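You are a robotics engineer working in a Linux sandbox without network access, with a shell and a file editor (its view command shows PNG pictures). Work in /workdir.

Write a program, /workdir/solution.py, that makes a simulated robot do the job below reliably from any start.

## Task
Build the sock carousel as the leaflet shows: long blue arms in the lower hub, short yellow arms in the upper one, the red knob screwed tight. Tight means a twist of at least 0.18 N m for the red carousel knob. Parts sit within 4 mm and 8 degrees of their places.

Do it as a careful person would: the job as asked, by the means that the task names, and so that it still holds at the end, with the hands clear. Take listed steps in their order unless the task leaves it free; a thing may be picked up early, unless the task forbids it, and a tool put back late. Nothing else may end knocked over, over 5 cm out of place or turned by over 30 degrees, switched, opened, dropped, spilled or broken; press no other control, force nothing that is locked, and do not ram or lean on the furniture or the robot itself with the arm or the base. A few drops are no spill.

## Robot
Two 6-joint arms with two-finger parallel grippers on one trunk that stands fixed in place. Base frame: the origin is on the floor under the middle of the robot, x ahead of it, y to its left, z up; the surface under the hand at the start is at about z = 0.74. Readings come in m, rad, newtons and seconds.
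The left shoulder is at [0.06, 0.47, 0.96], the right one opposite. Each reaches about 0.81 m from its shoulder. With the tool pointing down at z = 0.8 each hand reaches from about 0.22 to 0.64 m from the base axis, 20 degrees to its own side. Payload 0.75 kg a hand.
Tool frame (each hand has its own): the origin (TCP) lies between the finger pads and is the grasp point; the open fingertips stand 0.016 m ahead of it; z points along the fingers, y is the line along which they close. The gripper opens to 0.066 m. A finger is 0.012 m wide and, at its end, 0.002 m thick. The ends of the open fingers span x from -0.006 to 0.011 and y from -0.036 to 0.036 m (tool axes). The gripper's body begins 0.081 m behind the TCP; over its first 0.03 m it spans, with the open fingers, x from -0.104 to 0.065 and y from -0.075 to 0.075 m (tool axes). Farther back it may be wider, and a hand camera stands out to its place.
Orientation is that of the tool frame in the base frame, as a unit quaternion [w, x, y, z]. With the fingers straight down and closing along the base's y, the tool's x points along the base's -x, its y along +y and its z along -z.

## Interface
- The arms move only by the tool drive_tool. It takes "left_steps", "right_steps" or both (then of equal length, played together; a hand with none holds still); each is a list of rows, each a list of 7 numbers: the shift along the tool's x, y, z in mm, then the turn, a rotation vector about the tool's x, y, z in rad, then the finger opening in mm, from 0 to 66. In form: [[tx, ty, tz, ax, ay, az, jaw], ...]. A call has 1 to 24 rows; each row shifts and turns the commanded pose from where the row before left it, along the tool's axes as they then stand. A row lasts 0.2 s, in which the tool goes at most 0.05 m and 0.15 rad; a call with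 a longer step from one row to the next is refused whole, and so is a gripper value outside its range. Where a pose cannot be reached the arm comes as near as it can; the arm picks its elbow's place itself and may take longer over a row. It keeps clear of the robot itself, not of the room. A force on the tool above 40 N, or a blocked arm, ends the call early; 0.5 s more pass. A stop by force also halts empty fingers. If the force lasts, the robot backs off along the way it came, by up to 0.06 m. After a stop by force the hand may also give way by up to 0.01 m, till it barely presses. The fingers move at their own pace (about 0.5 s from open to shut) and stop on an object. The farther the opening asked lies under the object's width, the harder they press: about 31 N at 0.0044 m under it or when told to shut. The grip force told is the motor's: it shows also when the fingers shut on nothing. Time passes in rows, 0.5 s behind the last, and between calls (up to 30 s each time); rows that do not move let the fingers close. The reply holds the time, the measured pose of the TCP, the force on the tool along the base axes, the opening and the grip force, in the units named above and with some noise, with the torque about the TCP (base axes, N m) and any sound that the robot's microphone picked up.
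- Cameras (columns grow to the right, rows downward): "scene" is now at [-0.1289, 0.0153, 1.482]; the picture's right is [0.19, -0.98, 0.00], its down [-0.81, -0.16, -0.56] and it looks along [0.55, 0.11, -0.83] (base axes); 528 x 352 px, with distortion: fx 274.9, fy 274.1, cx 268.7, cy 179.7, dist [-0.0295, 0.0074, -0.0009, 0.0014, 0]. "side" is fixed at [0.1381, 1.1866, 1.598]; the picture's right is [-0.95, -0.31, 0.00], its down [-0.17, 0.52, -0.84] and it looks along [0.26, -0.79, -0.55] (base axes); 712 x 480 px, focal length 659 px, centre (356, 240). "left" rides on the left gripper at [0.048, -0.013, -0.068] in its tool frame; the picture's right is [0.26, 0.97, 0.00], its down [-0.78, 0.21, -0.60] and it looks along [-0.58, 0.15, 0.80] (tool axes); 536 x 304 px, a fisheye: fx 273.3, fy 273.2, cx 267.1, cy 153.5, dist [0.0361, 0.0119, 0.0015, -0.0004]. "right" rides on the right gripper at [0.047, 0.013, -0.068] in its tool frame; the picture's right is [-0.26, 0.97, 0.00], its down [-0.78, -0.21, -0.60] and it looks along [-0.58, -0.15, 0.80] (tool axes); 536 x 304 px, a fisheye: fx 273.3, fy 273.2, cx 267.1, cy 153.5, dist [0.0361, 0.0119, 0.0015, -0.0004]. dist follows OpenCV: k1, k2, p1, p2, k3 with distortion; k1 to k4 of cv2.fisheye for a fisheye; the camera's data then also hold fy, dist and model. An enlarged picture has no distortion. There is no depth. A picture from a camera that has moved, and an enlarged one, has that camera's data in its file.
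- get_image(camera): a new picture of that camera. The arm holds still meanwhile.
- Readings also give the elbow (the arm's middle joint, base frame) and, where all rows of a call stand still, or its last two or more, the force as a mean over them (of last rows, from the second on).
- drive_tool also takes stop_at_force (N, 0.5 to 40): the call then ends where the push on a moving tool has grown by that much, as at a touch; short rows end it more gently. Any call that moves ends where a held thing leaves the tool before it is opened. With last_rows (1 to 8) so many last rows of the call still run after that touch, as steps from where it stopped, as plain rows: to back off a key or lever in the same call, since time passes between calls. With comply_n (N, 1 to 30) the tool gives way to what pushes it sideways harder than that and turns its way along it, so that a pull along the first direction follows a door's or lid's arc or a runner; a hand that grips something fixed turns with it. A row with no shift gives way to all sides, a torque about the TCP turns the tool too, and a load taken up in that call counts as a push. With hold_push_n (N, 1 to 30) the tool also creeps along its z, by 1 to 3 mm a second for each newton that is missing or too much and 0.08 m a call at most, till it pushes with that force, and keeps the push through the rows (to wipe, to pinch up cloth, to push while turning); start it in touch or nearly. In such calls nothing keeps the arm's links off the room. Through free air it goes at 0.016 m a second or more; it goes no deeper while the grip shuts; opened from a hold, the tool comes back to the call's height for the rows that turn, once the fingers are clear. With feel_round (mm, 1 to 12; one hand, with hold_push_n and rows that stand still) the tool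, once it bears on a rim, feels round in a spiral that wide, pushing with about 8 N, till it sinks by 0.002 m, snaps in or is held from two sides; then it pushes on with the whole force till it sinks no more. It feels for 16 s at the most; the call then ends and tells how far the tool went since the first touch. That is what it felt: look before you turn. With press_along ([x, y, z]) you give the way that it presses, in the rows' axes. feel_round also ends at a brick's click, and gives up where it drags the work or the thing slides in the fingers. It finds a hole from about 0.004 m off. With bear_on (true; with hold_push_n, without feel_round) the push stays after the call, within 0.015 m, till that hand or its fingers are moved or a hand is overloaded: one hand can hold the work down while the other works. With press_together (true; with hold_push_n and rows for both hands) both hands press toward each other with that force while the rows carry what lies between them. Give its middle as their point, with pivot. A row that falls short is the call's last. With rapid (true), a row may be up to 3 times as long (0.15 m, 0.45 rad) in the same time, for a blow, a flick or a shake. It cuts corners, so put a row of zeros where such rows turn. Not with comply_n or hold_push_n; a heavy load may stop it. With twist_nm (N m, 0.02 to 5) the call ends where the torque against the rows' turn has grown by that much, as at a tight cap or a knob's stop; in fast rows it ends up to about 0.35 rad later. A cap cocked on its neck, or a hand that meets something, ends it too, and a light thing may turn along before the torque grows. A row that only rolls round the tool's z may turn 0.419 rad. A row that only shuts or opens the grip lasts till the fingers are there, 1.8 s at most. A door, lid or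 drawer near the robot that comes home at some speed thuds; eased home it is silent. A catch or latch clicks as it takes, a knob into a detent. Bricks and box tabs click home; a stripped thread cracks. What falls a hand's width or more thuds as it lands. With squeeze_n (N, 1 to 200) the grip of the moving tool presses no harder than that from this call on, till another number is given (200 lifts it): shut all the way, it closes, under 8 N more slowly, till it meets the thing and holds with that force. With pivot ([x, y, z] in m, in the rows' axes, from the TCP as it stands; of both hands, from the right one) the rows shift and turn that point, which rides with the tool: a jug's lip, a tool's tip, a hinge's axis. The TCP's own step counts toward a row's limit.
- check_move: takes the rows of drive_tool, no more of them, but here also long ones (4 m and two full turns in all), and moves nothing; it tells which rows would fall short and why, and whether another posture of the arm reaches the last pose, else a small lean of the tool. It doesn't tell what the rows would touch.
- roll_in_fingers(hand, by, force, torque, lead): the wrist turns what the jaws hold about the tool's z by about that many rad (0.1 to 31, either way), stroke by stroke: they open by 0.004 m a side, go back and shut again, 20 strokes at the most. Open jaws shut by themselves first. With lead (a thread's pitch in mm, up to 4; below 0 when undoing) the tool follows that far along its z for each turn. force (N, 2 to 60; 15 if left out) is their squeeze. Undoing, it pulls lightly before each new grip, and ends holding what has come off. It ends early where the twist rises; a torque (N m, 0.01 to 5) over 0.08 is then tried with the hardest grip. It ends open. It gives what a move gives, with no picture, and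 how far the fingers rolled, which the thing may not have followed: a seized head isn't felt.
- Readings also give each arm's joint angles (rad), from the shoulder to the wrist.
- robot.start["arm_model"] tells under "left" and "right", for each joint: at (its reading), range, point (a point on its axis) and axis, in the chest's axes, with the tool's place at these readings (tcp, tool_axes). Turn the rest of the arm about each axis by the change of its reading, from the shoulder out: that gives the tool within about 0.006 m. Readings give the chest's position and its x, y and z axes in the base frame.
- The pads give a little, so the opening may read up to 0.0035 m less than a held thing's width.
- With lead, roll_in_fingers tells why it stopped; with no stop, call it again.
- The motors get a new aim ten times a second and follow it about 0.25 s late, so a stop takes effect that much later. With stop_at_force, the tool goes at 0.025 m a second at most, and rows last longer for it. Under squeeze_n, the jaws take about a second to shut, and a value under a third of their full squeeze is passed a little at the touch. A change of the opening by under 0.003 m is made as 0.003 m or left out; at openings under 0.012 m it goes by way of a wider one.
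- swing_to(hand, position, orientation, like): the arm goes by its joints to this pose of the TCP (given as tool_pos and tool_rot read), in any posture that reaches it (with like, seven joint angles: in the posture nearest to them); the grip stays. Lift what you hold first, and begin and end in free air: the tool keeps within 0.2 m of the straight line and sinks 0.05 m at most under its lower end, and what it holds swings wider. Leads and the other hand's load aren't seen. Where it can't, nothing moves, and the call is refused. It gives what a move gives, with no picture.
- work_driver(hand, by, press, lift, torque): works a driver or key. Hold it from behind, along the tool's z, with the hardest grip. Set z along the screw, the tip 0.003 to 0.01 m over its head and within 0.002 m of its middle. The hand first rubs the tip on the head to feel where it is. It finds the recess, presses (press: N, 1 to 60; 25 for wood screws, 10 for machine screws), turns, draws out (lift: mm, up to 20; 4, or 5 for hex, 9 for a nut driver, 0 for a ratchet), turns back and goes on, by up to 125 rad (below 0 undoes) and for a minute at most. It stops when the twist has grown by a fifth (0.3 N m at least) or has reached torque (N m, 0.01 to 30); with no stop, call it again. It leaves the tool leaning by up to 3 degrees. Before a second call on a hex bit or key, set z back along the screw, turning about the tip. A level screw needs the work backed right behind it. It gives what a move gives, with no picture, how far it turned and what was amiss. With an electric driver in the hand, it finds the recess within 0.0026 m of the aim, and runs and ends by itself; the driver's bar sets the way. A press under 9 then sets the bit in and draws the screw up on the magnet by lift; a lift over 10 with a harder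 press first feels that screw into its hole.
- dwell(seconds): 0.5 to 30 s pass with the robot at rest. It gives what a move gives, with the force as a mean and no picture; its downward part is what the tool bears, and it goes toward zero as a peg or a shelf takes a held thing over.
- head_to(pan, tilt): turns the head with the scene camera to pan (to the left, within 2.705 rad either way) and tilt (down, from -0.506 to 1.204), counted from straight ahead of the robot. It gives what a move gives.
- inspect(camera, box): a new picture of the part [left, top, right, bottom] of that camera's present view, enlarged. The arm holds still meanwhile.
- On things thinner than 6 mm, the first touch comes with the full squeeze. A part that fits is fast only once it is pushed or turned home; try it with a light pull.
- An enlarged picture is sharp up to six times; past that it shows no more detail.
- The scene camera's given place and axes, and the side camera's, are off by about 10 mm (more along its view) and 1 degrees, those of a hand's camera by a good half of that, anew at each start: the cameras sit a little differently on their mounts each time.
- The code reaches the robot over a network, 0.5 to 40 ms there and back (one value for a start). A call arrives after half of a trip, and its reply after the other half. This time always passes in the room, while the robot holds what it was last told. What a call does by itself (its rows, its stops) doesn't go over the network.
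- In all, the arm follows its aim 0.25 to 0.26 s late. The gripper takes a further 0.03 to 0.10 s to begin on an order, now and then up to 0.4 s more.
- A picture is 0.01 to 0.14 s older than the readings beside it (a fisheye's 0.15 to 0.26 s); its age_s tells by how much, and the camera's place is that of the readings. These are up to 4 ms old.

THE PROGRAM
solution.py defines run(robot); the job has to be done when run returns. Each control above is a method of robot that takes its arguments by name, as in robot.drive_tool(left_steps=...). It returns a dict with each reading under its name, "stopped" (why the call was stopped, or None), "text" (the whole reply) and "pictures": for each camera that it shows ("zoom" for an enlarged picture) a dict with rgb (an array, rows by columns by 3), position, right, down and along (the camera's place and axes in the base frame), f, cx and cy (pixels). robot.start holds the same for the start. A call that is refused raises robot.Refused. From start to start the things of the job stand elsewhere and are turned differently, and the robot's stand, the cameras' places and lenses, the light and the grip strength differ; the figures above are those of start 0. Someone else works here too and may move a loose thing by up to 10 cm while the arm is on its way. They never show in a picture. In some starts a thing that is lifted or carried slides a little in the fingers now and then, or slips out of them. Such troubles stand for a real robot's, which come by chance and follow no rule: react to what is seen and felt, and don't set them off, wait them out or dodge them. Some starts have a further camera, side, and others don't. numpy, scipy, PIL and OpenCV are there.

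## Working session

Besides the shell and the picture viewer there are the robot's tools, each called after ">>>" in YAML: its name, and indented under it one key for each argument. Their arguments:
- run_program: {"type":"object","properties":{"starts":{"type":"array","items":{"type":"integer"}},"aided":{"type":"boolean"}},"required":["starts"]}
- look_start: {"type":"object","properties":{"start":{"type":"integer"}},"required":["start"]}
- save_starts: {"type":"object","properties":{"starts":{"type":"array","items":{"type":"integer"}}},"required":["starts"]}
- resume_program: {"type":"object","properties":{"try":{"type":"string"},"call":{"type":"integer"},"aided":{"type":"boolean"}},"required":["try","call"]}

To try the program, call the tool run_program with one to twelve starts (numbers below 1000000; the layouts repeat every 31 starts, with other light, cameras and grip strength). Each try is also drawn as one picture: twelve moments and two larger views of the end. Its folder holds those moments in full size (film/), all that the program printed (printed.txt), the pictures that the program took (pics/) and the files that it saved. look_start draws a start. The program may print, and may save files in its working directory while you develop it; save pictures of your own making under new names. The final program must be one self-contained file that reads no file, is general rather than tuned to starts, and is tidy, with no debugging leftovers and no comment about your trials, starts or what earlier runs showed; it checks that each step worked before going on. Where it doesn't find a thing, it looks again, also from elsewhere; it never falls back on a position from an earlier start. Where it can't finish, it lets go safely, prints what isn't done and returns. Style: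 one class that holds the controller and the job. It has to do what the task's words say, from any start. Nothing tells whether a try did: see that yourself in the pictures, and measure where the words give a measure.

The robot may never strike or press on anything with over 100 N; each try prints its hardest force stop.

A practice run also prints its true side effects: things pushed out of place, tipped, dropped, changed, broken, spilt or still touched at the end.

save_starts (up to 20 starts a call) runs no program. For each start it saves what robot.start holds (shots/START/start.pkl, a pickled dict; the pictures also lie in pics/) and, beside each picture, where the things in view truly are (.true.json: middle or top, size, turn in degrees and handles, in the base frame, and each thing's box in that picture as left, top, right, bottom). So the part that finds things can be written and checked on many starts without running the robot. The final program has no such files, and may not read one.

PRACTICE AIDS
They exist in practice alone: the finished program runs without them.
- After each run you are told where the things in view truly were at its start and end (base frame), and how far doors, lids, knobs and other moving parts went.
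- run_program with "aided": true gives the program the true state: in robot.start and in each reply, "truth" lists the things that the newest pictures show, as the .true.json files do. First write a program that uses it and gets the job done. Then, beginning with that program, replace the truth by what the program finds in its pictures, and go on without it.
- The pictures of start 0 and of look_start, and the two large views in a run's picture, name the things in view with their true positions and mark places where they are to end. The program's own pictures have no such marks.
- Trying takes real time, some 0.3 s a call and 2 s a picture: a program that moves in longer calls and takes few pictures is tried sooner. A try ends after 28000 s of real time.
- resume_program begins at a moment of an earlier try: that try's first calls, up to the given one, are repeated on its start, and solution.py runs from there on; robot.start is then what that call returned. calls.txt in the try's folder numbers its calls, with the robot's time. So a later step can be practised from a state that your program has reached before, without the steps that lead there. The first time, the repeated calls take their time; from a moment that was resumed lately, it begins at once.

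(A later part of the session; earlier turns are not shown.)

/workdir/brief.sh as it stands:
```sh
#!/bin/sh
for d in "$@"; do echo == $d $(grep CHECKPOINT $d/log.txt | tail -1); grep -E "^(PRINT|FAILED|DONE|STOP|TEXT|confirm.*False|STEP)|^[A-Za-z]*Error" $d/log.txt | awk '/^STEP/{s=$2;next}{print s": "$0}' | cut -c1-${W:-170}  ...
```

>>> run_program:
  starts: [72,22,65,67,75,49,66,69,24]

```text
start 72: the program ran to its end; ended at 186 s after 133 calls; force stops 0; side effects: sa short is still touched; picture: runs/027_start72/film.png
truly, at the start (base frame, m): carousel foot middle [0.539, -0.047, 0.859], turned 7.0 degrees; blue hub middle [0.505, 0.328, 0.76], turned -18.0 degrees; long blue peg arm middle [0.4, 0.23, 0.744], turned -88.0 degrees; long blue peg arm middle [0.685, 0.42, 0.756], turned 3.0 degrees; long blue peg arm middle [0.53, 0.382, 0.764], turned 179.0 degrees; long blue peg arm middle [0.616, 0.231, 0.768], turned -1.0 degrees; long blue peg arm middle [0.523, 0.108, 0.756], turned -25.0 degrees; yellow hub middle [0.485, -0.335, 0.76], turned -90.0 degrees; short yellow peg arm middle [0.569, -0.192, 0.749], turned -150.0 degrees; short yellow peg arm middle [0.601, -0.295, 0.768], turned 0.0 degrees; short yellow peg arm middle [0.601, -0.335, 0.768], turned 0.0 degrees; short yellow peg arm middle [0.601, -0.375, 0.768], turned 0.0 degrees; short yellow peg arm middle [0.601, -0.415, 0.768], turned 0.0 degrees; white carousel post middle [0.578, 0.425, 0.777], turned 2.0 degrees; white flanged spool middle [0.395, -0.234, 0.768], turned -4.0 degrees; teal hub cover middle [0.467, -0.419, 0.761], turned 75.0 degrees
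truly, at the end (base frame, m): carousel foot middle [0.539, -0.047, 0.859], turned 7.0 degrees; blue hub middle [0.505, 0.328, 0.76], turned -18.0 degrees; long blue peg arm middle [0.4, 0.23, 0.744], turned -88.0 degrees; long blue peg arm middle [0.685, 0.42, 0.756], turned 3.0 degrees; long blue peg arm middle [0.53, 0.382, 0.764], turned 179.0 degrees; long blue peg arm middle [0.616, 0.231, 0.768], turned -1.0 degrees; long blue peg arm middle [0.523, 0.108, 0.756], turned -25.0 degrees; yellow hub middle [0.485, -0.335, 0.76], turned -90.0 degrees; short yellow peg arm middle [0.569, -0.192, 0.798], turned -150.0 degrees; short yellow peg arm middle [0.601, -0.295, 0.768], turned 0.0 degrees; short yellow peg arm middle [0.601, -0.335, 0.768], turned 0.0 degrees; short yellow peg arm middle [0.601, -0.375, 0.768], turned 0.0 degrees; short yellow peg arm middle [0.601, -0.415, 0.768], turned 0.0 degrees; white carousel post middle [0.578, 0.425, 0.777], turned 2.0 degrees; white flanged spool middle [0.385, -0.29, 0.768], turned -4.0 degrees; teal hub cover middle [0.467, -0.419, 0.761], turned 75.0 degrees

start 22: the program ran to its end; ended at 1915 s after 1505 calls; force stops 0; side effects: none; picture: runs/027_start22/film.png
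truly, at the start (base frame, m): carousel foot middle [0.561, -0.075, 0.859], turned 110.0 degrees; blue hub middle [0.626, 0.415, 0.752], turned -92.0 degrees; long blue peg arm middle [0.611, 0.336, 0.768], turned -5.0 degrees; long blue peg arm middle [0.483, 0.421, 0.744], turned 161.0 degrees; long blue peg arm middle [0.41, 0.294, 0.756], turned -92.0 degrees; long blue peg arm middle [0.601, 0.217, 0.768], turned -5.0 degrees; long blue peg arm middle [0.462, 0.152, 0.764], turned 2.0 degrees; yellow hub middle [0.437, -0.337, 0.76], turned -67.0 degrees; short yellow peg arm middle [0.518, -0.26, 0.752], turned 46.0 degrees; short yellow peg arm middle [0.601, -0.295, 0.768], turned 0.0 degrees; short yellow peg arm middle [0.601, -0.335, 0.768], turned 0.0 degrees; short yellow peg arm middle [0.601, -0.375, 0.768], turned 0.0 degrees; short yellow peg arm middle [0.61, -0.452, 0.764], turned -99.0 degrees; white carousel post middle [0.564, 0.38, 0.785], turned 176.0 degrees; white flanged spool middle [0.39, -0.232, 0.768], turned 132.0 degrees; teal hub cover middle [0.506, -0.436, 0.761], turned -172.0 degrees
truly, at the end (base frame, m): carousel foot middle [0.434, -0.125, 0.859], turned 97.0 degrees; blue hub middle [0.435, -0.125, 0.848], turned 15.0 degrees; long blue peg arm middle [0.508, -0.104, 0.852], turned 15.0 degrees; long blue peg arm middle [0.363, -0.098, 0.853], turned 159.0 degrees; long blue peg arm middle [0.387, -0.185, 0.851], turned -129.0 degrees; long blue peg arm middle [0.439, -0.048, 0.853], turned 87.0 degrees; long blue peg arm middle [0.477, -0.189, 0.851], turned -57.0 degrees; yellow hub middle [0.435, -0.124, 0.928], turned 159.0 degrees; short yellow peg arm middle [0.438, -0.065, 0.933], turned 87.0 degrees; short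 yellow peg arm middle [0.492, -0.108, 0.932], turned 15.0 degrees; short yellow peg arm middle [0.467, -0.174, 0.932], turned -57.0 degrees; short yellow peg arm middle [0.379, -0.103, 0.933], turned 159.0 degrees; short yellow peg arm middle [0.397, -0.171, 0.932], turned -129.0 degrees; white carousel post middle [0.434, -0.124, 0.798], turned 125.0 degrees; white flanged spool middle [0.435, -0.124, 0.888], turned -149.0 degrees; teal hub cover middle [0.435, -0.124, 0.952], turned -97.0 degrees

start 65: the program ran to its end; ended at 1515 s after 1238 calls; force stops 0; side effects: sa short on the floor; picture: runs/027_start65/film.png
truly, at the start (base frame, m): carousel foot middle [0.528, 0.114, 0.859], turned 55.0 degrees; blue hub middle [0.443, 0.526, 0.758], turned -95.0 degrees; long blue peg arm middle [0.608, 0.522, 0.762], turned -110.0 degrees; long blue peg arm middle [0.428, 0.376, 0.759], turned -116.0 degrees; long blue peg arm middle [0.63, 0.378, 0.768], turned -5.0 degrees; long blue peg arm middle [0.626, 0.338, 0.768], turned -5.0 degrees; long blue peg arm middle [0.578, 0.274, 0.764], turned 159.0 degrees; yellow hub middle [0.505, -0.2, 0.76], turned 0.0 degrees; short yellow peg arm middle [0.432, -0.088, 0.748], turned -92.0 degrees; short yellow peg arm middle [0.542, -0.318, 0.763], turned 92.0 degrees; short yellow peg arm middle [0.623, -0.212, 0.768], turned 4.0 degrees; short yellow peg arm middle [0.626, -0.252, 0.768], turned 4.0 degrees; short yellow peg arm middle [0.577, -0.353, 0.75], turned 46.0 degrees; white carousel post middle [0.706, 0.482, 0.785], turned 121.0 degrees; white flanged spool middle [0.404, -0.241, 0.768], turned -10.0 degrees; teal hub cover middle [0.418, -0.327, 0.753], turned -11.0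 degrees
truly, at the end (base frame, m): carousel foot middle [0.441, 0.135, 0.859], turned 56.0 degrees; blue hub middle [0.442, 0.135, 0.847], turned -151.0 degrees; long blue peg arm middle [0.385, 0.187, 0.851], turned 137.0 degrees; long blue peg arm middle [0.517, 0.125, 0.853], turned -7.0 degrees; long blue peg arm middle [0.474, 0.204, 0.853], turned 65.0 degrees; long blue peg arm middle [0.374, 0.098, 0.85], turned -151.0 degrees; long blue peg arm middle [0.455, 0.059, 0.851], turned -79.0 degrees; yellow hub middle [0.442, 0.135, 0.928], turned 65.0 degrees; short yellow peg arm middle [0.398, 0.175, 0.929], turned 137.0 degrees; short yellow peg arm middle [0.389, 0.106, 0.93], turned -151.0 degrees; short yellow peg arm middle [0.467, -0.46, 0.756], turned -150.0 degrees; short yellow peg arm middle [0.452, -0.147, 0.004], turned -100.0 degrees; short yellow peg arm middle [0.577, -0.352, 0.75], turned 46.0 degrees; white carousel post middle [0.441, 0.135, 0.798], turned 54.0 degrees; white flanged spool middle [0.441, 0.135, 0.888], turned 8.0 degrees; teal hub cover middle [0.418, -0.327, 0.753], turned -11.0 degrees

start 67: the program ran to its end; ended at 2003 s after 1592 calls; force stops 0; side effects: none; picture: runs/027_start67/film.png
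truly, at the start (base frame, m): carousel foot middle [0.575, 0.078, 0.859], turned -21.0 degrees; blue hub middle [0.399, 0.357, 0.758], turned -98.0 degrees; long blue peg arm middle [0.624, 0.485, 0.765], turned -172.0 degrees; long blue peg arm middle [0.384, 0.475, 0.756], turned -128.0 degrees; long blue peg arm middle [0.598, 0.385, 0.768], turned 8.0 degrees; long blue peg arm middle [0.59, 0.269, 0.763], turned -83.0 degrees; long blue peg arm middle [0.464, 0.246, 0.764], turned -3.0 degrees; yellow hub middle [0.485, -0.235, 0.76], turned -90.0 degrees; short yellow peg arm middle [0.391, -0.227, 0.756], turned -39.0 degrees; short yellow peg arm middle [0.601, -0.195, 0.768], turned 0.0 degrees; short yellow peg arm middle [0.601, -0.235, 0.768], turned 0.0 degrees; short yellow peg arm middle [0.601, -0.275, 0.768], turned 0.0 degrees; short yellow peg arm middle [0.601, -0.315, 0.768], turned 0.0 degrees; white carousel post middle [0.474, 0.517, 0.777], turned -12.0 degrees; white flanged spool middle [0.403, -0.126, 0.768], turned 119.0 degrees; teal hub cover middle [0.494, -0.349, 0.761], turned 35.0 degrees
truly, at the end (base frame, m): carousel foot middle [0.445, 0.117, 0.859], turned -19.0 degrees; blue hub middle [0.444, 0.117, 0.847], turned 142.0 degrees; long blue peg arm middle [0.383, 0.164, 0.85], turned 142.0 degrees; long blue peg arm middle [0.47, 0.189, 0.851], turned 70.0 degrees; long blue peg arm middle [0.381, 0.074, 0.851], turned -146.0 degrees; long blue peg arm middle [0.521, 0.114, 0.853], turned -2.0 degrees; long blue peg arm middle [0.465, 0.043, 0.853], turned -74.0 degrees; yellow hub middle [0.444, 0.117, 0.927], turned -5.0 degrees; short yellow peg arm middle [0.457, 0.059, 0.933], turned -77.0 degrees; short yellow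 peg arm middle [0.504, 0.113, 0.933], turned -5.0 degrees; short yellow peg arm middle [0.393, 0.086, 0.932], turned -149.0 degrees; short yellow peg arm middle [0.399, 0.156, 0.931], turned 139.0 degrees; short yellow peg arm middle [0.467, 0.173, 0.932], turned 67.0 degrees; white carousel post middle [0.445, 0.117, 0.798], turned -19.0 degrees; white flanged spool middle [0.444, 0.117, 0.887], turned -165.0 degrees; teal hub cover middle [0.444, 0.117, 0.952], turned -29.0 degrees

start 75: the program ran to its end; ended at 2283 s after 1840 calls; force stops 0; side effects: none; picture: runs/027_start75/film.png
truly, at the start (base frame, m): carousel foot middle [0.525, 0.127, 0.859], turned 168.0 degrees; blue hub middle [0.435, 0.495, 0.76], turned -90.0 degrees; long blue peg arm middle [0.568, 0.505, 0.768], turned 0.0 degrees; long blue peg arm middle [0.54, 0.57, 0.756], turned 175.0 degrees; long blue peg arm middle [0.568, 0.425, 0.768], turned 0.0 degrees; long blue peg arm middle [0.568, 0.385, 0.768], turned 0.0 degrees; long blue peg arm middle [0.568, 0.345, 0.768], turned 0.0 degrees; yellow hub middle [0.431, -0.186, 0.76], turned 33.0 degrees; short yellow peg arm middle [0.559, -0.119, 0.768], turned 3.0 degrees; short yellow peg arm middle [0.568, -0.173, 0.768], turned -179.0 degrees; short yellow peg arm middle [0.563, -0.198, 0.768], turned 3.0 degrees; short yellow peg arm middle [0.566, -0.238, 0.768], turned 3.0 degrees; short yellow peg arm middle [0.568, -0.278, 0.768], turned 3.0 degrees; white carousel post middle [0.335, 0.515, 0.777], turned 166.0 degrees; white flanged spool middle [0.353, -0.07, 0.768], turned 55.0 degrees; teal hub cover middle [0.409, -0.271, 0.761], turned 169.0 degrees
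truly, at the end (base frame, m): carousel foot middle [0.391, 0.061, 0.859], turned 167.0 degrees; blue hub middle [0.391, 0.061, 0.847], turned 81.0 degrees; long blue peg arm middle [0.404, 0.136, 0.852], turned 81.0 degrees; long blue peg arm middle [0.323, 0.096, 0.853], turned 153.0 degrees; long blue peg arm middle [0.337, 0.006, 0.852], turned -135.0 degrees; long blue peg arm middle [0.467, 0.072, 0.851], turned 9.0 degrees; long blue peg arm middle [0.426, -0.008, 0.851], turned -63.0 degrees; yellow hub middle [0.391, 0.061, 0.927], turned 152.0 degrees; short yellow peg arm middle [0.417, 0.007, 0.932], turned -64.0 degrees; short yellow peg arm middle [0.402, 0.12, 0.933], turned 80.0 degrees; short yellow peg arm middle [0.339, 0.09, 0.933], turned 152.0 degrees; short yellow peg arm middle [0.45, 0.07, 0.932], turned 8.0 degrees; short yellow peg arm middle [0.349, 0.019, 0.933], turned -136.0 degrees; white carousel post middle [0.391, 0.061, 0.798], turned -173.0 degrees; white flanged spool middle [0.391, 0.061, 0.887], turned 90.0 degrees; teal hub cover middle [0.391, 0.061, 0.952], turned -173.0 degrees

start 49: the program ran to its end; ended at 1140 s after 914 calls; force stops 0; side effects: sa short on the floor; picture: runs/027_start49/film.png
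truly, at the start (base frame, m): carousel foot middle [0.569, 0.043, 0.859], turned -101.0 degrees; blue hub middle [0.434, 0.37, 0.76], turned 6.0 degrees; long blue peg arm middle [0.601, 0.454, 0.767], turned -24.0 degrees; long blue peg arm middle [0.606, 0.394, 0.768], turned 9.0 degrees; long blue peg arm middle [0.613, 0.354, 0.768], turned 9.0 degrees; long blue peg arm middle [0.619, 0.315, 0.768], turned 9.0 degrees; long blue peg arm middle [0.625, 0.275, 0.768], turned 9.0 degrees; yellow hub middle [0.485, -0.235, 0.76], turned -90.0 degrees; short yellow peg arm middle [0.403, -0.316, 0.756], turned -81.0 degrees; short yellow peg arm middle [0.601, -0.195, 0.768], turned 0.0 degrees; short yellow peg arm middle [0.601, -0.235, 0.768], turned 0.0 degrees; short yellow peg arm middle [0.601, -0.275, 0.768], turned 0.0 degrees; short yellow peg arm middle [0.601, -0.315, 0.768], turned 0.0 degrees; white carousel post middle [0.451, 0.506, 0.751], turned 9.0 degrees; white flanged spool middle [0.492, -0.115, 0.776], turned -96.0 degrees; teal hub cover middle [0.485, -0.324, 0.761], turned -90.0 degrees
truly, at the end (base frame, m): carousel foot middle [0.435, 0.114, 0.859], turned -100.0 degrees; blue hub middle [0.435, 0.115, 0.848], turned 144.0 degrees; long blue peg arm middle [0.373, 0.16, 0.852], turned 144.0 degrees; long blue peg arm middle [0.373, 0.069, 0.853], turned -144.0 degrees; long blue peg arm middle [0.46, 0.042, 0.853], turned -72.0 degrees; long blue peg arm middle [0.512, 0.115, 0.851], turned 0.0 degrees; long blue peg arm middle [0.459, 0.188, 0.85], turned 72.0 degrees; yellow hub middle [0.435, 0.115, 0.928], turned -8.0 degrees; short yellow peg arm middle [0.403, -0.316, 0.756], turned -81.0 degrees; short yellow peg arm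 middle [0.475, -0.457, 0.756], turned 60.0 degrees; short yellow peg arm middle [0.502, -0.919, 0.016], turned 80.0 degrees; short yellow peg arm middle [0.601, -0.275, 0.768], turned 0.0 degrees; short yellow peg arm middle [0.601, -0.315, 0.768], turned 0.0 degrees; white carousel post middle [0.435, 0.114, 0.798], turned -51.0 degrees; white flanged spool middle [0.435, 0.114, 0.888], turned -50.0 degrees; teal hub cover middle [0.485, -0.324, 0.761], turned -90.0 degrees

start 66: the program ran to its end; ended at 2018 s after 1645 calls; force stops 0; side effects: none; picture: runs/027_start66/film.png
truly, at the start (base frame, m): carousel foot middle [0.473, 0.079, 0.859], turned 139.0 degrees; blue hub middle [0.496, 0.521, 0.757], turned -14.0 degrees; long blue peg arm middle [0.647, 0.52, 0.756], turned -3.0 degrees; long blue peg arm middle [0.618, 0.415, 0.768], turned 0.0 degrees; long blue peg arm middle [0.553, 0.446, 0.767], turned 172.0 degrees; long blue peg arm middle [0.585, 0.191, 0.744], turned -16.0 degrees; long blue peg arm middle [0.519, 0.308, 0.764], turned -165.0 degrees; yellow hub middle [0.474, -0.251, 0.76], turned -82.0 degrees; short yellow peg arm middle [0.555, -0.087, 0.749], turned -101.0 degrees; short yellow peg arm middle [0.583, -0.195, 0.768], turned 8.0 degrees; short yellow peg arm middle [0.588, -0.235, 0.768], turned 8.0 degrees; short yellow peg arm middle [0.555, -0.267, 0.752], turned 100.0 degrees; short yellow peg arm middle [0.545, -0.396, 0.749], turned 93.0 degrees; white carousel post middle [0.393, 0.41, 0.777], turned 53.0 degrees; white flanged spool middle [0.427, -0.174, 0.776], turned 47.0 degrees; teal hub cover middle [0.417, -0.341, 0.756], turned -50.0 degrees
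truly, at the end (base frame, m): carousel foot middle [0.437, 0.119, 0.859], turned 141.0 degrees; blue hub middle [0.437, 0.118, 0.847], turned 15.0 degrees; long blue peg arm middle [0.511, 0.139, 0.851], turned 15.0 degrees; long blue peg arm middle [0.389, 0.059, 0.851], turned -129.0 degrees; long blue peg arm middle [0.44, 0.195, 0.853], turned 87.0 degrees; long blue peg arm middle [0.48, 0.054, 0.85], turned -57.0 degrees; long blue peg arm middle [0.365, 0.145, 0.853], turned 159.0 degrees; yellow hub middle [0.437, 0.119, 0.928], turned -58.0 degrees; short yellow peg arm middle [0.469, 0.069, 0.931], turned -58.0 degrees; short yellow peg arm middle [0.399, 0.073, 0.932], turned -130.0 degrees; short yellow peg arm middle [0.441, 0.179, 0.933], turned 86.0 degrees; short yellow peg arm middle [0.495, 0.134, 0.932], turned 14.0 degrees; short yellow peg arm middle [0.381, 0.141, 0.933], turned 158.0 degrees; white carousel post middle [0.437, 0.119, 0.798], turned 60.0 degrees; white flanged spool middle [0.437, 0.119, 0.887], turned 55.0 degrees; teal hub cover middle [0.437, 0.118, 0.952], turned 146.0 degrees

start 69: the program ran to its end; ended at 856 s after 596 calls; force stops 0; side effects: none; picture: runs/027_start69/film.png
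truly, at the start (base frame, m): carousel foot middle [0.538, 0.075, 0.859], turned -158.0 degrees; blue hub middle [0.463, 0.47, 0.76], turned 82.0 degrees; long blue peg arm middle [0.679, 0.523, 0.744], turned -34.0 degrees; long blue peg arm middle [0.592, 0.4, 0.764], turned -90.0 degrees; long blue peg arm middle [0.406, 0.265, 0.756], turned -72.0 degrees; long blue peg arm middle [0.526, 0.255, 0.764], turned -98.0 degrees; long blue peg arm middle [0.616, 0.274, 0.768], turned 0.0 degrees; yellow hub middle [0.513, -0.212, 0.76], turned 172.0 degrees; short yellow peg arm middle [0.6, -0.105, 0.752], turned -5.0 degrees; short yellow peg arm middle [0.44, -0.261, 0.751], turned -11.0 degrees; short yellow peg arm middle [0.617, -0.232, 0.768], turned -4.0 degrees; short yellow peg arm middle [0.591, -0.351, 0.764], turned -169.0 degrees; short yellow peg arm middle [0.611, -0.311, 0.768], turned -4.0 degrees; white carousel post middle [0.549, 0.439, 0.785], turned -9.0 degrees; white flanged spool middle [0.39, -0.184, 0.768], turned -52.0 degrees; teal hub cover middle [0.488, -0.338, 0.761], turned 63.0 degrees
truly, at the end (base frame, m): carousel foot middle [0.442, 0.119, 0.859], turned -158.0 degrees; blue hub middle [0.442, 0.119, 0.849], turned 6.0 degrees; long blue peg arm middle [0.679, 0.523, 0.744], turned -34.0 degrees; long blue peg arm middle [0.592, 0.4, 0.764], turned -90.0 degrees; long blue peg arm middle [0.376, 0.157, 0.847], turned 150.0 degrees; long blue peg arm middle [0.457, 0.194, 0.852], turned 78.0 degrees; long blue peg arm middle [0.385, 0.068, 0.85], turned -138.0 degrees; yellow hub middle [0.513, -0.212, 0.76], turned 172.0 degrees; short yellow peg arm middle [0.6, -0.105, 0.752], turned -5.0 degrees; short yellow peg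 arm middle [0.44, -0.261, 0.751], turned -11.0 degrees; short yellow peg arm middle [0.617, -0.232, 0.768], turned -4.0 degrees; short yellow peg arm middle [0.591, -0.351, 0.764], turned -169.0 degrees; short yellow peg arm middle [0.611, -0.311, 0.768], turned -4.0 degrees; white carousel post middle [0.442, 0.119, 0.798], turned -114.0 degrees; white flanged spool middle [0.39, -0.184, 0.768], turned -52.0 degrees; teal hub cover middle [0.488, -0.338, 0.761], turned 63.0 degrees

start 24: the program ran to its end; ended at 2110 s after 1729 calls; force stops 0; side effects: none; picture: runs/027_start24/film.png
truly, at the start (base frame, m): carousel foot middle [0.396, -0.051, 0.859], turned 82.0 degrees; blue hub middle [0.354, 0.229, 0.752], turned 71.0 degrees; long blue peg arm middle [0.381, 0.382, 0.763], turned 173.0 degrees; long blue peg arm middle [0.579, 0.405, 0.767], turned -109.0 degrees; long blue peg arm middle [0.573, 0.312, 0.768], turned -1.0 degrees; long blue peg arm middle [0.573, 0.272, 0.768], turned -1.0 degrees; long blue peg arm middle [0.572, 0.232, 0.768], turned -1.0 degrees; yellow hub middle [0.435, -0.285, 0.76], turned -90.0 degrees; short yellow peg arm middle [0.516, -0.178, 0.752], turned 72.0 degrees; short yellow peg arm middle [0.551, -0.245, 0.768], turned 0.0 degrees; short yellow peg arm middle [0.551, -0.285, 0.768], turned 0.0 degrees; short yellow peg arm middle [0.551, -0.325, 0.768], turned 0.0 degrees; short yellow peg arm middle [0.551, -0.365, 0.768], turned 0.0 degrees; white carousel post middle [0.351, 0.435, 0.777], turned 48.0 degrees; white flanged spool middle [0.383, -0.201, 0.776], turned 130.0 degrees; teal hub cover middle [0.435, -0.374, 0.761], turned -90.0 degrees
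truly, at the end (base frame, m): carousel foot middle [0.46, -0.052, 0.859], turned 81.0 degrees; blue hub middle [0.459, -0.052, 0.847], turned -141.0 degrees; long blue peg arm middle [0.395, -0.011, 0.852], turned 147.0 degrees; long blue peg arm middle [0.4, -0.101, 0.85], turned -141.0 degrees; long blue peg arm middle [0.479, 0.022, 0.853], turned 75.0 degrees; long blue peg arm middle [0.536, -0.048, 0.853], turned 3.0 degrees; long blue peg arm middle [0.487, -0.124, 0.851], turned -68.0 degrees; yellow hub middle [0.459, -0.052, 0.928], turned -165.0 degrees; short yellow peg arm middle [0.516, -0.178, 0.752], turned 72.0 degrees; short yellow peg arm middle [0.496, -0.005, 0.934], turned 51.0 degrees; short yellow peg arm middle [0.515, -0.073, 0.933], turned -21.0 degrees; short yellow peg arm middle [0.457, -0.112, 0.931], turned -93.0 degrees; short yellow peg arm middle [0.402, -0.068, 0.931], turned -164.0 degrees; white carousel post middle [0.46, -0.052, 0.798], turned 30.0 degrees; white flanged spool middle [0.46, -0.052, 0.888], turned -71.0 degrees; teal hub cover middle [0.434, -0.374, 0.761], turned -90.0 degrees
```

```bash
cd /workdir && N=24 ./brief.sh runs/027*
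```

```text
== runs/027_start22 CHECKPOINT 20 call 1501 t 1910.6 real 4506 cpu 296 mem 319
0: PRINT Setback: the blue hub is no longer in its place. ['prepare', 'calibrate_all', 'calibrate_on']
19: STOP drive_tool stopped in row 13 (right hand): the torque grew by the amount asked; the commanded pose is now the measured one
19: TEXT 1467 drive_tool stopped in row 13 (right hand): the torque grew by the amount asked; the commanded pose is now the measured one
20: DONE
== runs/027_start24 CHECKPOINT 15 call 1592 t 1942.2 real 4206 cpu 278 mem 326
2: PRINT Setback: the foot is no longer in its place. ['slide_foot', 'take', 'glance']
2: PRINT Setback: the foot is no longer in its place. ['slide_foot', 'take', 'glance']
3: PRINT Setback: the post does not go in. ['add_round', 'onto_rod', 'enter']
5: PRINT Setback: a straight move is out of reach. ['add_arm', 'fetch', 'pick_up', 'glide']
6: PRINT Setback: the blue arm was missed. ['add_arm', 'fetch', 'pick_up', 'take']
6: PRINT Setback: the blue arm is not where it was. ['add_arm', 'fetch', 'examine_or_miss', 'miss']
8: PRINT Setback: the blue arm does not go in. ['add_arm', 'insert', 'enter']
9: PRINT Setback: the blue arm does not go in. ['add_arm', 'insert', 'enter']
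13: PRINT Setback: the yellow arm was missed. ['add_arm', 'fetch', 'pick_up', 'take']
16: PRINT Setback: the yellow arm is not where it was. ['add_arm', 'fetch', 'examine_or_miss', 'miss']
16: PRINT Setback: the yellow arm cannot be taken. ['add_arm', 'fetch', 'pick_up']
16: PRINT Setback: the yellow arm cannot be taken. ['add_arm', 'fetch', 'pick_up']
16: PRINT Setback: the yellow arm cannot be taken. ['add_arm', 'fetch', 'pick_up']
16: FAILED Traceback (most recent call last):
16: RuntimeError: too many setbacks
== runs/027_start49 CHECKPOINT 11 call 740 t 909.8 real 2134 cpu 164 mem 409
9: PRINT Setback: the blue arm is no longer in its place. ['add_arm', 'fetch', 'pick_up', 'take', 'glance']
12: PRINT Setback: the yellow arm was missed. ['add_arm', 'fetch', 'hand_over', 'take']
12: PRINT Setback: the yellow arm cannot be handed over. ['add_arm', 'fetch', 'hand_over', 'meeting']
12: TEXT 826 drive_tool heard: thud
12: PRINT Setback: the yellow arm is not where it was. ['add_arm', 'fetch', 'examine_or_miss', 'miss']
12: PRINT Setback: the yellow arm cannot be taken. ['add_arm', 'fetch', 'pick_up']
12: FAILED Traceback (most recent call last):
12: RuntimeError: too many setbacks
== runs/027_start65 CHECKPOINT 13 call 974 t 1211.8 real 2805 cpu 224 mem 308
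11: PRINT Setback: the yellow hub cannot be taken the right way. ['add_round', 'onto_rod', 'fetch']
13: PRINT Setback: the yellow arm is no longer in its place. ['add_arm', 'fetch', 'hand_over', 'take', 'glance']
14: PRINT Setback: the yellow arm cannot be handed over. ['add_arm', 'fetch', 'hand_over', 'meeting']
14: TEXT 1003 drive_tool heard: thud, thud, thud
14: PRINT Setback: the yellow arm does not go in. ['add_arm', 'insert', 'enter']
14: PRINT Setback: the yellow arm is not where it was. ['add_arm', 'fetch', 'examine_or_miss', 'miss']
14: PRINT Setback: the yellow arm is nowhere to be seen. ['recover', 'find_again']
14: FAILED Traceback (most recent call last):
14: RuntimeError: too many setbacks
== runs/027_start66 CHECKPOINT 18 call 1304 t 1647.0 real 3653 cpu 308 mem 302
0: PRINT Setback: the blue hub is no longer in its place. ['prepare', 'calibrate_all', 'calibrate_on']
10: TEXT 764 drive_tool right hand out of reach, approached as far as the arm can: row 1 (row 1: the arm can't take that pose from this posture; short by 0.0 m and 0.052 
13: PRINT Setback: the yellow arm was missed. ['add_arm', 'fetch', 'hand_over', 'take']
19: PRINT Setback: the knob does not go in. ['run_knob_down', 'set_knob', 'onto_rod', 'enter']
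19: TEXT 1548 drive_tool heard: thud
19: confirm knob False
19: PRINT Setback: the knob is not in its place. ['run_knob_down', 'set_knob', 'leave_in_place', 'miss']
19: confirm knob False
19: PRINT Setback: the knob cannot be taken. ['run_knob_down', 'set_knob', 'onto_rod', 'fetch', 'pick_up']
19: PRINT Setback: the knob cannot be taken. ['run_knob_down', 'set_knob', 'onto_rod', 'fetch', 'pick_up']
19: FAILED Traceback (most recent call last):
19: RuntimeError: too many setbacks
== runs/027_start67 CHECKPOINT 18 call 1382 t 1769.2 real 4371 cpu 313 mem 324
8: PRINT Setback: the blue arm does not go in. ['add_arm', 'insert', 'enter']
13: PRINT Setback: the yellow arm cannot be taken over. ['add_arm', 'fetch', 'hand_over']
19: TEXT 1490 drive_tool heard: thud
19: confirm knob False
19: PRINT Setback: the knob is not in its place. ['run_knob_down', 'set_knob', 'leave_in_place', 'miss']
19: confirm knob False
19: PRINT Setback: the knob cannot be taken. ['run_knob_down', 'set_knob', 'onto_rod', 'fetch', 'pick_up']
19: PRINT Setback: the knob cannot be taken. ['run_knob_down', 'set_knob', 'onto_rod', 'fetch', 'pick_up']
19: PRINT Setback: the knob cannot be taken. ['run_knob_down', 'set_knob', 'onto_rod', 'fetch', 'pick_up']
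19: FAILED Traceback (most recent call last):
19: RuntimeError: too many setbacks
== runs/027_start69 CHECKPOINT 7 call 541 t 714.4 real 1588 cpu 149 mem 306
8: PRINT Setback: the blue arm cannot be taken. ['add_arm', 'fetch', 'pick_up']
8: PRINT Setback: the blue arm cannot be taken. ['add_arm', 'fetch', 'pick_up']
8: PRINT Setback: the blue arm cannot be taken. ['add_arm', 'fetch', 'pick_up']
8: PRINT Setback: the blue arm cannot be taken. ['add_arm', 'fetch', 'pick_up']
8: FAILED Traceback (most recent call last):
8: RuntimeError: too many setbacks
== runs/027_start72 CHECKPOINT 0 call 109 t 147.5 real 395 cpu 64 mem 306
1: PRINT Setback: no place to put the yellow arm down. ['make_room', 'put_down']
1: PRINT Setback: no place to put the yellow arm down. ['recover', 'empty_hands', 'put_down']
1: PRINT Setback: no place to put the yellow arm down. ['recover', 'empty_hands', 'put_down']
1: PRINT Setback: no place to put the yellow arm down. ['recover', 'empty_hands', 'put_down']
1: FAILED Traceback (most recent call last):
1: RuntimeError: too many setbacks
== runs/027_start75 CHECKPOINT 20 call 1835 t 2275.8 real 5441 cpu 337 mem 340
8: PRINT Setback: it found no way there; nothing moved. ['add_arm', 'insert', 'enter', 'align', 'watch', 'travel', 'leg', 'leg', 'leg', 'leg', 'swing']
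14: PRINT Setback: the yellow arm was missed. ['add_arm', 'fetch', 'pick_up', 'take']
19: TEXT 1588 drive_tool heard: thud, thud
19: confirm knob False
19: PRINT Setback: the knob is not in its place. ['run_knob_down', 'set_knob', 'leave_in_place', 'miss']
19: confirm knob False
19: STOP drive_tool stopped in row 13 (left hand): the torque grew by the amount asked; the commanded pose is now the measured one
19: TEXT 1805 drive_tool stopped in row 13 (left hand): the torque grew by the amount asked; the commanded pose is now the measured one
20: DONE
```

View /workdir/runs/027_start22/film.png

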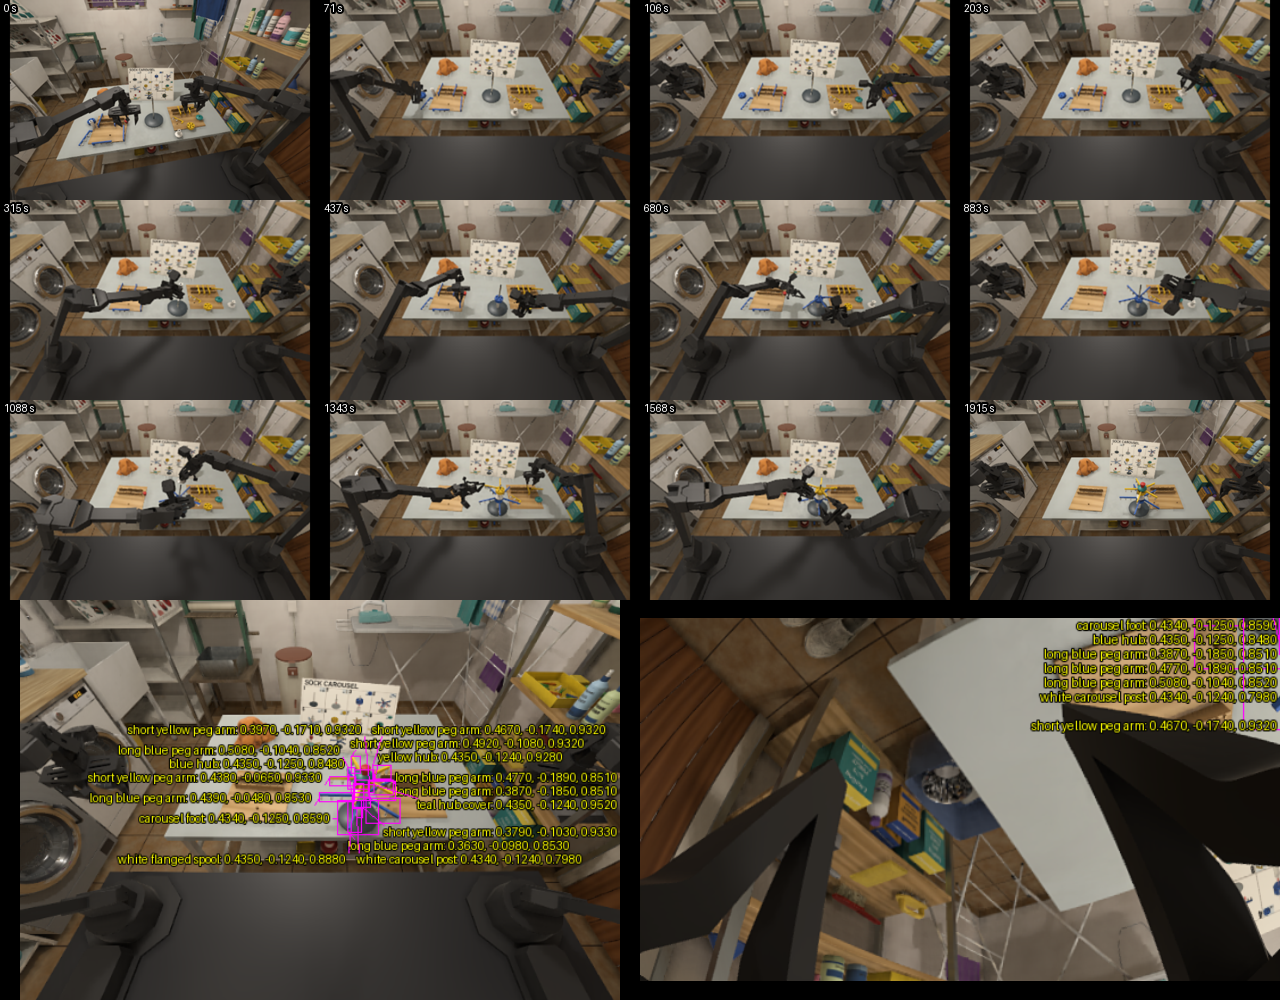

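```bash
cd /workdir/runs && for s in 22 67; do echo == $s; awk '/^STEP 19/{p=1} p' 027_start$s/log.txt | grep -v "^  glide" | cut -c1-210 | head -42; done
```

```text
== 22
STEP 19 screwing the knob on
 examine 223 knob 0.84 [568.6 136.8 751.6] hd -0 tilt 1
plan knob [569. 137. 752.] None 1.6s
 locate 225 knob 0.70 54 [568.9  137.03 751.56] [ 0.3   0.27 -0.    0.    0.    0.01]
  creep [ 0.   0.6 -5.7] cmd [ 0.7  1.6 -5.8] -> [ 0.1 -0.7  0.3] F [1.3, -1.9, 2.1]
  creep [ 0.1 -0.7 -8.7] cmd [ 0.8 -5.4 -4.5] -> [ 0.  -0.4 -0. ] F [-12.6, 7.7, 1.7]
  creep [ 0.  -0.4 -8. ] cmd [ 1.2 -1.2 -7.7] -> [-0.4  0.7 -0. ] F [-11.5, 7.4, 2.5]
  jaw left (0, 200) 28.6 21.7 [ 0.5 -0.8  0. ]
 grip 226 [ 1.9 -0.9  2.1  0.5  0.2 -0. ]
  creep [ 0.  0. -5.] cmd [-0.  -1.4 -5. ] -> [ 0.4  0.8 -0.1] F [2.9, 0.5, 3.3]
  creep [ 0.2  0.4 -4. ] cmd [ 4.3  3.1 -1.5] -> [-0.3  0.2 -1.4] F [-8.1, -1.6, 5.6]
  creep [-0.1  0.1 -3. ] cmd [ 0.9  0.3 -2.8] -> [-2.1  0.1 -3. ] F [-9.5, -2.0, 12.4]
 sink False 7.5 of 15.0 extra calls -1
PUT knob [466. 460. 744.] tilt 1
 examine 227 knob 0.92 [464.3 460.5 742.8] hd -0 tilt 0
plan knob [464. 461. 743.] ('left', 'left', (20, 50, 6), (20, 50, 6), 'room 8.0 cost 6', array([ -2.,  41., 131.,  -3., -41.,   1.])) 0.1s
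 locate 229 knob 0.96 118 [463.02 459.7  742.82] [-1.25 -0.83  0.01  0.   -0.   -0.03]
  creep [ 0.2  1.  -5.8] cmd [ 0.3  3.2 -5.8] -> [ 0.9 -0.2  0.8] F [-3.6, -1.7, 5.1]
  creep [ 0.9 -0.2 -8.2] cmd [ 0.8 -1.7 -8.2] -> [ 0.1 -0.5 -0.3] F [-3.5, 0.6, 5.6]
  creep [ 0.1 -0.5 -8.3] cmd [ 0.1 -0.4 -8.3] -> [-0.6 -0.8  0.7] F [-4.3, 1.2, 5.2]
  jaw left (0, 200) 28.6 22.4 [ 0.5 -0.   0. ]
 grip 230 [ 0.8 -0.1 -0.4 -0.2 -0.  -0.2]
enter left knob cost=5.0 q=[-56.  52.  38.  -5.  41.   7.] fall=0 low=[-56.  52.  44.  -6.  34.   8.]
 observe [231] True 0.98 0.72 [0.88] part [-0.2  0.2 -0.1  0.2  1.6  0. ] work [-3.8  7.   4.2] [-0.  0.  0.] cam [-5.5  0.5  4.5] sep 0 tip [ 8.7  0.1 19.1]
  creep [  0.5   0.5 -10.1] cmd [  0.6   0.4 -12.3] -> [ 0.7 -0.8 -0.1] F [9.1, -13.0, 1.5]
 observe [232, 233] True 1.00 0.63 [0.82 0.86] part [ 0.1 -0.   0.  -0.  -0.9 -0. ] work [-2.2 -8.3  3.5] [-0. -0.  0.] cam [-5.4  1.1  6. ] [ 1.1 -2.7  3.2] sep 66 tip [-7.6  6.7  9.2]
  creep [-2.  -9.9 -3.2] cmd [ -3.8 -12.7 -33.6] -> [-1.6  0.9  2. ] F [1.2, 0.2, 2.7]
  creep [-1.6  0.9 -0. ] cmd [-1.5  0.2 11.9] -> [ 0.4  0.2 -0.3] F [-6.1, 10.2, -2.7]
  creep [ 0.2  0.1 -7.3] cmd [ -0.7   0.5 -14.4] -> [ 0.1  0.2 -0.7] F [2.2, -3.6, 3.7]
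 sink True 6.7 of 7.3 extra calls 0
  creep [ 0.  0. -2.] cmd [ 0.  -0.  -3.6] -> [-0.2 -0.2  1.3] F [2.8, -3.6, 2.4]
  creep [-0.1 -0.1 -2. ] cmd [-0.1 -0.2 -4. ] -> [-0.6  0.7 -0.9] F [4.9, -7.6, 3.6]
 sink True 4.5 of 4.0 extra calls 0
 height 234 knob 7.0 [1.   0.64] cam [-4.5 -1.8  4.4]
confirm knob True
 locate 235 knob 0.60 29 [ 445.9  -110.92  976.21] [ 0.46  8.48 -0.08 -0.   -0.   -0.01]
 grip 236 [0. 0. 0. 0. 0. 0.]
  creep [-0.6  0.8  1.5] cmd [-1.6  1.9  1.2] -> [-0.   0.2  0.7] F [-8.1, -9.0, -4.6]
  jaw right (0,) 28.5 22.0 [-0.3  0.7  1.2]
 roll (330, 4) q6 164.6 [ 440.4 -116.4 1000.8] F [1.5, -0.2, 9.5] T [0.18, -0.18, 0.07] w 28.5
 grip 237 [ 0.  0. -0.  0.  0.  0.]
  creep [-1.2  0.5  2.7] cmd [-2.1  1.3  3.5] -> [ 0.2 -0.4  0.6] F [-10.1, -9.8, -5.4]
== 67
STEP 19 screwing the knob on
 examine 246 knob 0.98 [475.6 302.5 748. ] hd -0 tilt 0
plan knob [476. 303. 748.] ('left', 'left', (20, 25, 6), (20, 25, 6), 'room 8.0 cost 3', array([-11.,  52.,  79., -27.,  61., 124.])) 0.6s
 locate 248 knob 0.93 135 [476.68 303.37 747.99] [ 1.05  0.85 -0.   -0.    0.    0.02]
  creep [ 0.9  0.4 -4.1] cmd [ 3.1  0.1 -2.5] -> [-1.5  0.6 -0.3] F [-7.6, 1.4, 2.7]
  creep [-1.5  0.6 -1.3] cmd [-4.2  1.1  3.2] -> [ 0.3 -1.3  0.3] F [6.1, -2.5, -1.0]
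  creep [ 0.3 -1.3 -7.7] cmd [ -3.7  -2.7 -15.8] -> [ 1.4  0.4 -0.8] F [1.9, -1.1, 2.5]
  creep [ 1.4  0.4 -1.8] cmd [6.3 1.6 1.8] -> [-0.2  1.1 -0.7] F [-9.2, 1.9, 1.9]
  creep [-0.2  1.1 -7.7] cmd [ 1.8  0.7 -8. ] -> [-1.7 -0.5 -0.3] F [-8.7, 1.8, 3.6]
  creep [-1.7 -0.5 -1.3] cmd [-4.7 -2.   4.6] -> [0.8 0.1 1. ] F [7.6, -1.4, 0.0]
  jaw left (0, 200) 28.3 33.1 [-0.7  0.4 -0.4]
 grip 249 [0.2 0.5 0.8 0.  0.2 0.1]
enter left knob cost=1.0 q=[-41.  26.  69.  -2.  60.   4.] fall=0 low=[-41.  27.  75.  -2.  53.   5.]
 observe [250] True 1.00 0.71 [0.89] part [ 0.1 -0.3 -0.   0.3 -0.5  0. ] work [-6.4  1.7  1.6] [-0.  0. -0.] cam [-6.5 -0.   2.6] sep 0 tip [ 0.2 -5.8 20.9]
  creep [-5.6  1.3 -9.9] cmd [-6.2  1.8  0.8] -> [-1.   0.2 -2.2] F [5.0, -5.0, 2.3]
 observe [251, 252] True 0.96 0.73 [0.79 0.95] part [-0.3 -0.5  0.  -1.5  0.9  0. ] work [ 6.5 -4.4  0.4] [ 0. -0. -0.] cam [-7.   0.3  2.4] [ 0.6 -1.1  1.9] sep 67 tip [ 2.2  6.8 12.4]
  creep [ 6.  -3.9 -6.4] cmd [ 10.9  -5.8 -10.1] -> [ 0.1  0.3 -0.6] F [-7.9, 6.1, -3.3]
  creep [ 0.1  0.3 -2.6] cmd [-3.5  3.4 -0.7] -> [-0.4  0.1 -1. ] F [4.4, -4.0, 3.3]
  creep [-0.2  0.  -8. ] cmd [ -1.4  -1.4 -10.5] -> [-0.5  0.  -3.4] F [3.0, -2.4, 10.8]
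 sink False 4.5 of 8.0 extra calls 9
 grip 253 [ 0.2  0.6  0.4  0.5 -0.1 -0. ]
 observe [254] True 1.00 0.72 [0.88] part [ 0.1 -0.1  0.  -0.1 -0.1 -0. ] work [ 0.2 -1.4 -0. ] [-0. -0. -0.] cam [-0.1 -3.2  1.7] sep 0 tip [ 0.7  1.  28.1]
  creep [  0.8  -0.9 -17.1] cmd [ -1.2  -0.6 -25.5] -> [ 0.9 -0.9  0.6] F [6.8, -7.3, 2.6]
 observe [255, 256] True 0.96 0.66 [0.88 0.82] part [-0.2 -0.3  0.3  0.1 -0.  -0. ] work [-1.3  0.1  0.4] [-0. -0. -0.] cam [-0.2 -3.1  1.5] [-7.4 -2.2  4.1] sep 99 tip [ 0.9  0.3 10.5]
  creep [ 0.1 -1.  -4.5] cmd [ 0.2 -1.1 -8.2] -> [-0.4  0.1 -0.8] F [6.1, -4.1, 2.6]
  creep [-0.4  0.1 -2.8] cmd [-0.4  0.1 -2.9] -> [0.9 0.6 0.8] F [5.0, -4.2, 2.9]
  creep [ 0.9  0.6 -0.2] cmd [ 2.1  1.9 -1.1] -> [-0.4 -0.4  0. ] F [4.9, -5.2, 2.9]
  creep [-0.4 -0.4 -0.8] cmd [-1.7 -1.8 -1. ] -> [ 0.1 -0.3  0.4] F [5.3, -4.2, 3.6]
  creep [ 0.1 -0.2 -4.8] cmd [ 0.1 -0.3 -7.5] -> [-0.   0.9 -3.2] F [2.7, -1.4, 9.8]
 sink False 1.5 of 4.8 extra calls 9
 grip 257 [ 0.4  0.4  0.4  0.3 -0.1 -0.1]
 observe [258] False 0.97 0.44 [0.81] part [ 0.5  0.6  0.4  1.5 -1.   0. ] work [ 3.7 -5.5 -4.5] [ 0. -0.  0.] cam [-5.7  0.1  4.1] sep 0 tip [-1.8 -0.3 29.3]
 observe [259] True 0.96 0.54 [0.78] part [ 0.1 -0.1  0.3  0.5 -0.4  0. ] work [3.3 4.1 4.2] [-0.  0. -0.] cam [-2.1 -0.8  3. ] sep 0 tip [-7.2  1.1 26.9]
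  creep [ 0.7 -0.9 -9.9] cmd [ -2.2  -1.  -16. ] -> [-0.6  0.1  1.9] F [2.3, -1.2, 3.2]
 observe [260, 261] True 0.93 0.63 [0.83 0.81] part [-0. -0.  0.  0. -0. -0.] work [ 2.  -7.3 -0.8] [-0.  0. -0.] cam [-1.9 -0.3  1.4] [-6.6 -1.6  2.4] sep 58 tip [6.1 3.7 7.9]
  creep [ 2.  -6.8 -1.9] cmd [ 3.9 -8.4  4.1] -> [-1.5  0.5 -2.5] F [-7.7, 7.4, -4.7]
  creep [-1.5  0.5 -4.5] cmd [-3.6  2.3 -3.5] -> [0.4 0.4 0.2] F [5.3, -3.5, 2.9]
  creep [ 0.2  0.2 -6.8] cmd [ 1.5  1.5 -9.2] -> [ 0.7 -0.2  0.4] F [2.9, -3.4, 5.6]
 sink True 7.1 of 6.8 extra calls 0
  creep [ 0.  0. -2.] cmd [ 0.  -0.  -2.8] -> [-0.5  0.3 -1.8] F [4.5, -2.9, 10.5]
  creep [-0.3  0.1 -2. ] cmd [-1.4 -1.1 -2.1] -> [-0.5  0.4 -2.1] F [4.7, -3.9, 10.6]
 sink True 0.2 of 4.0 extra calls 0
```

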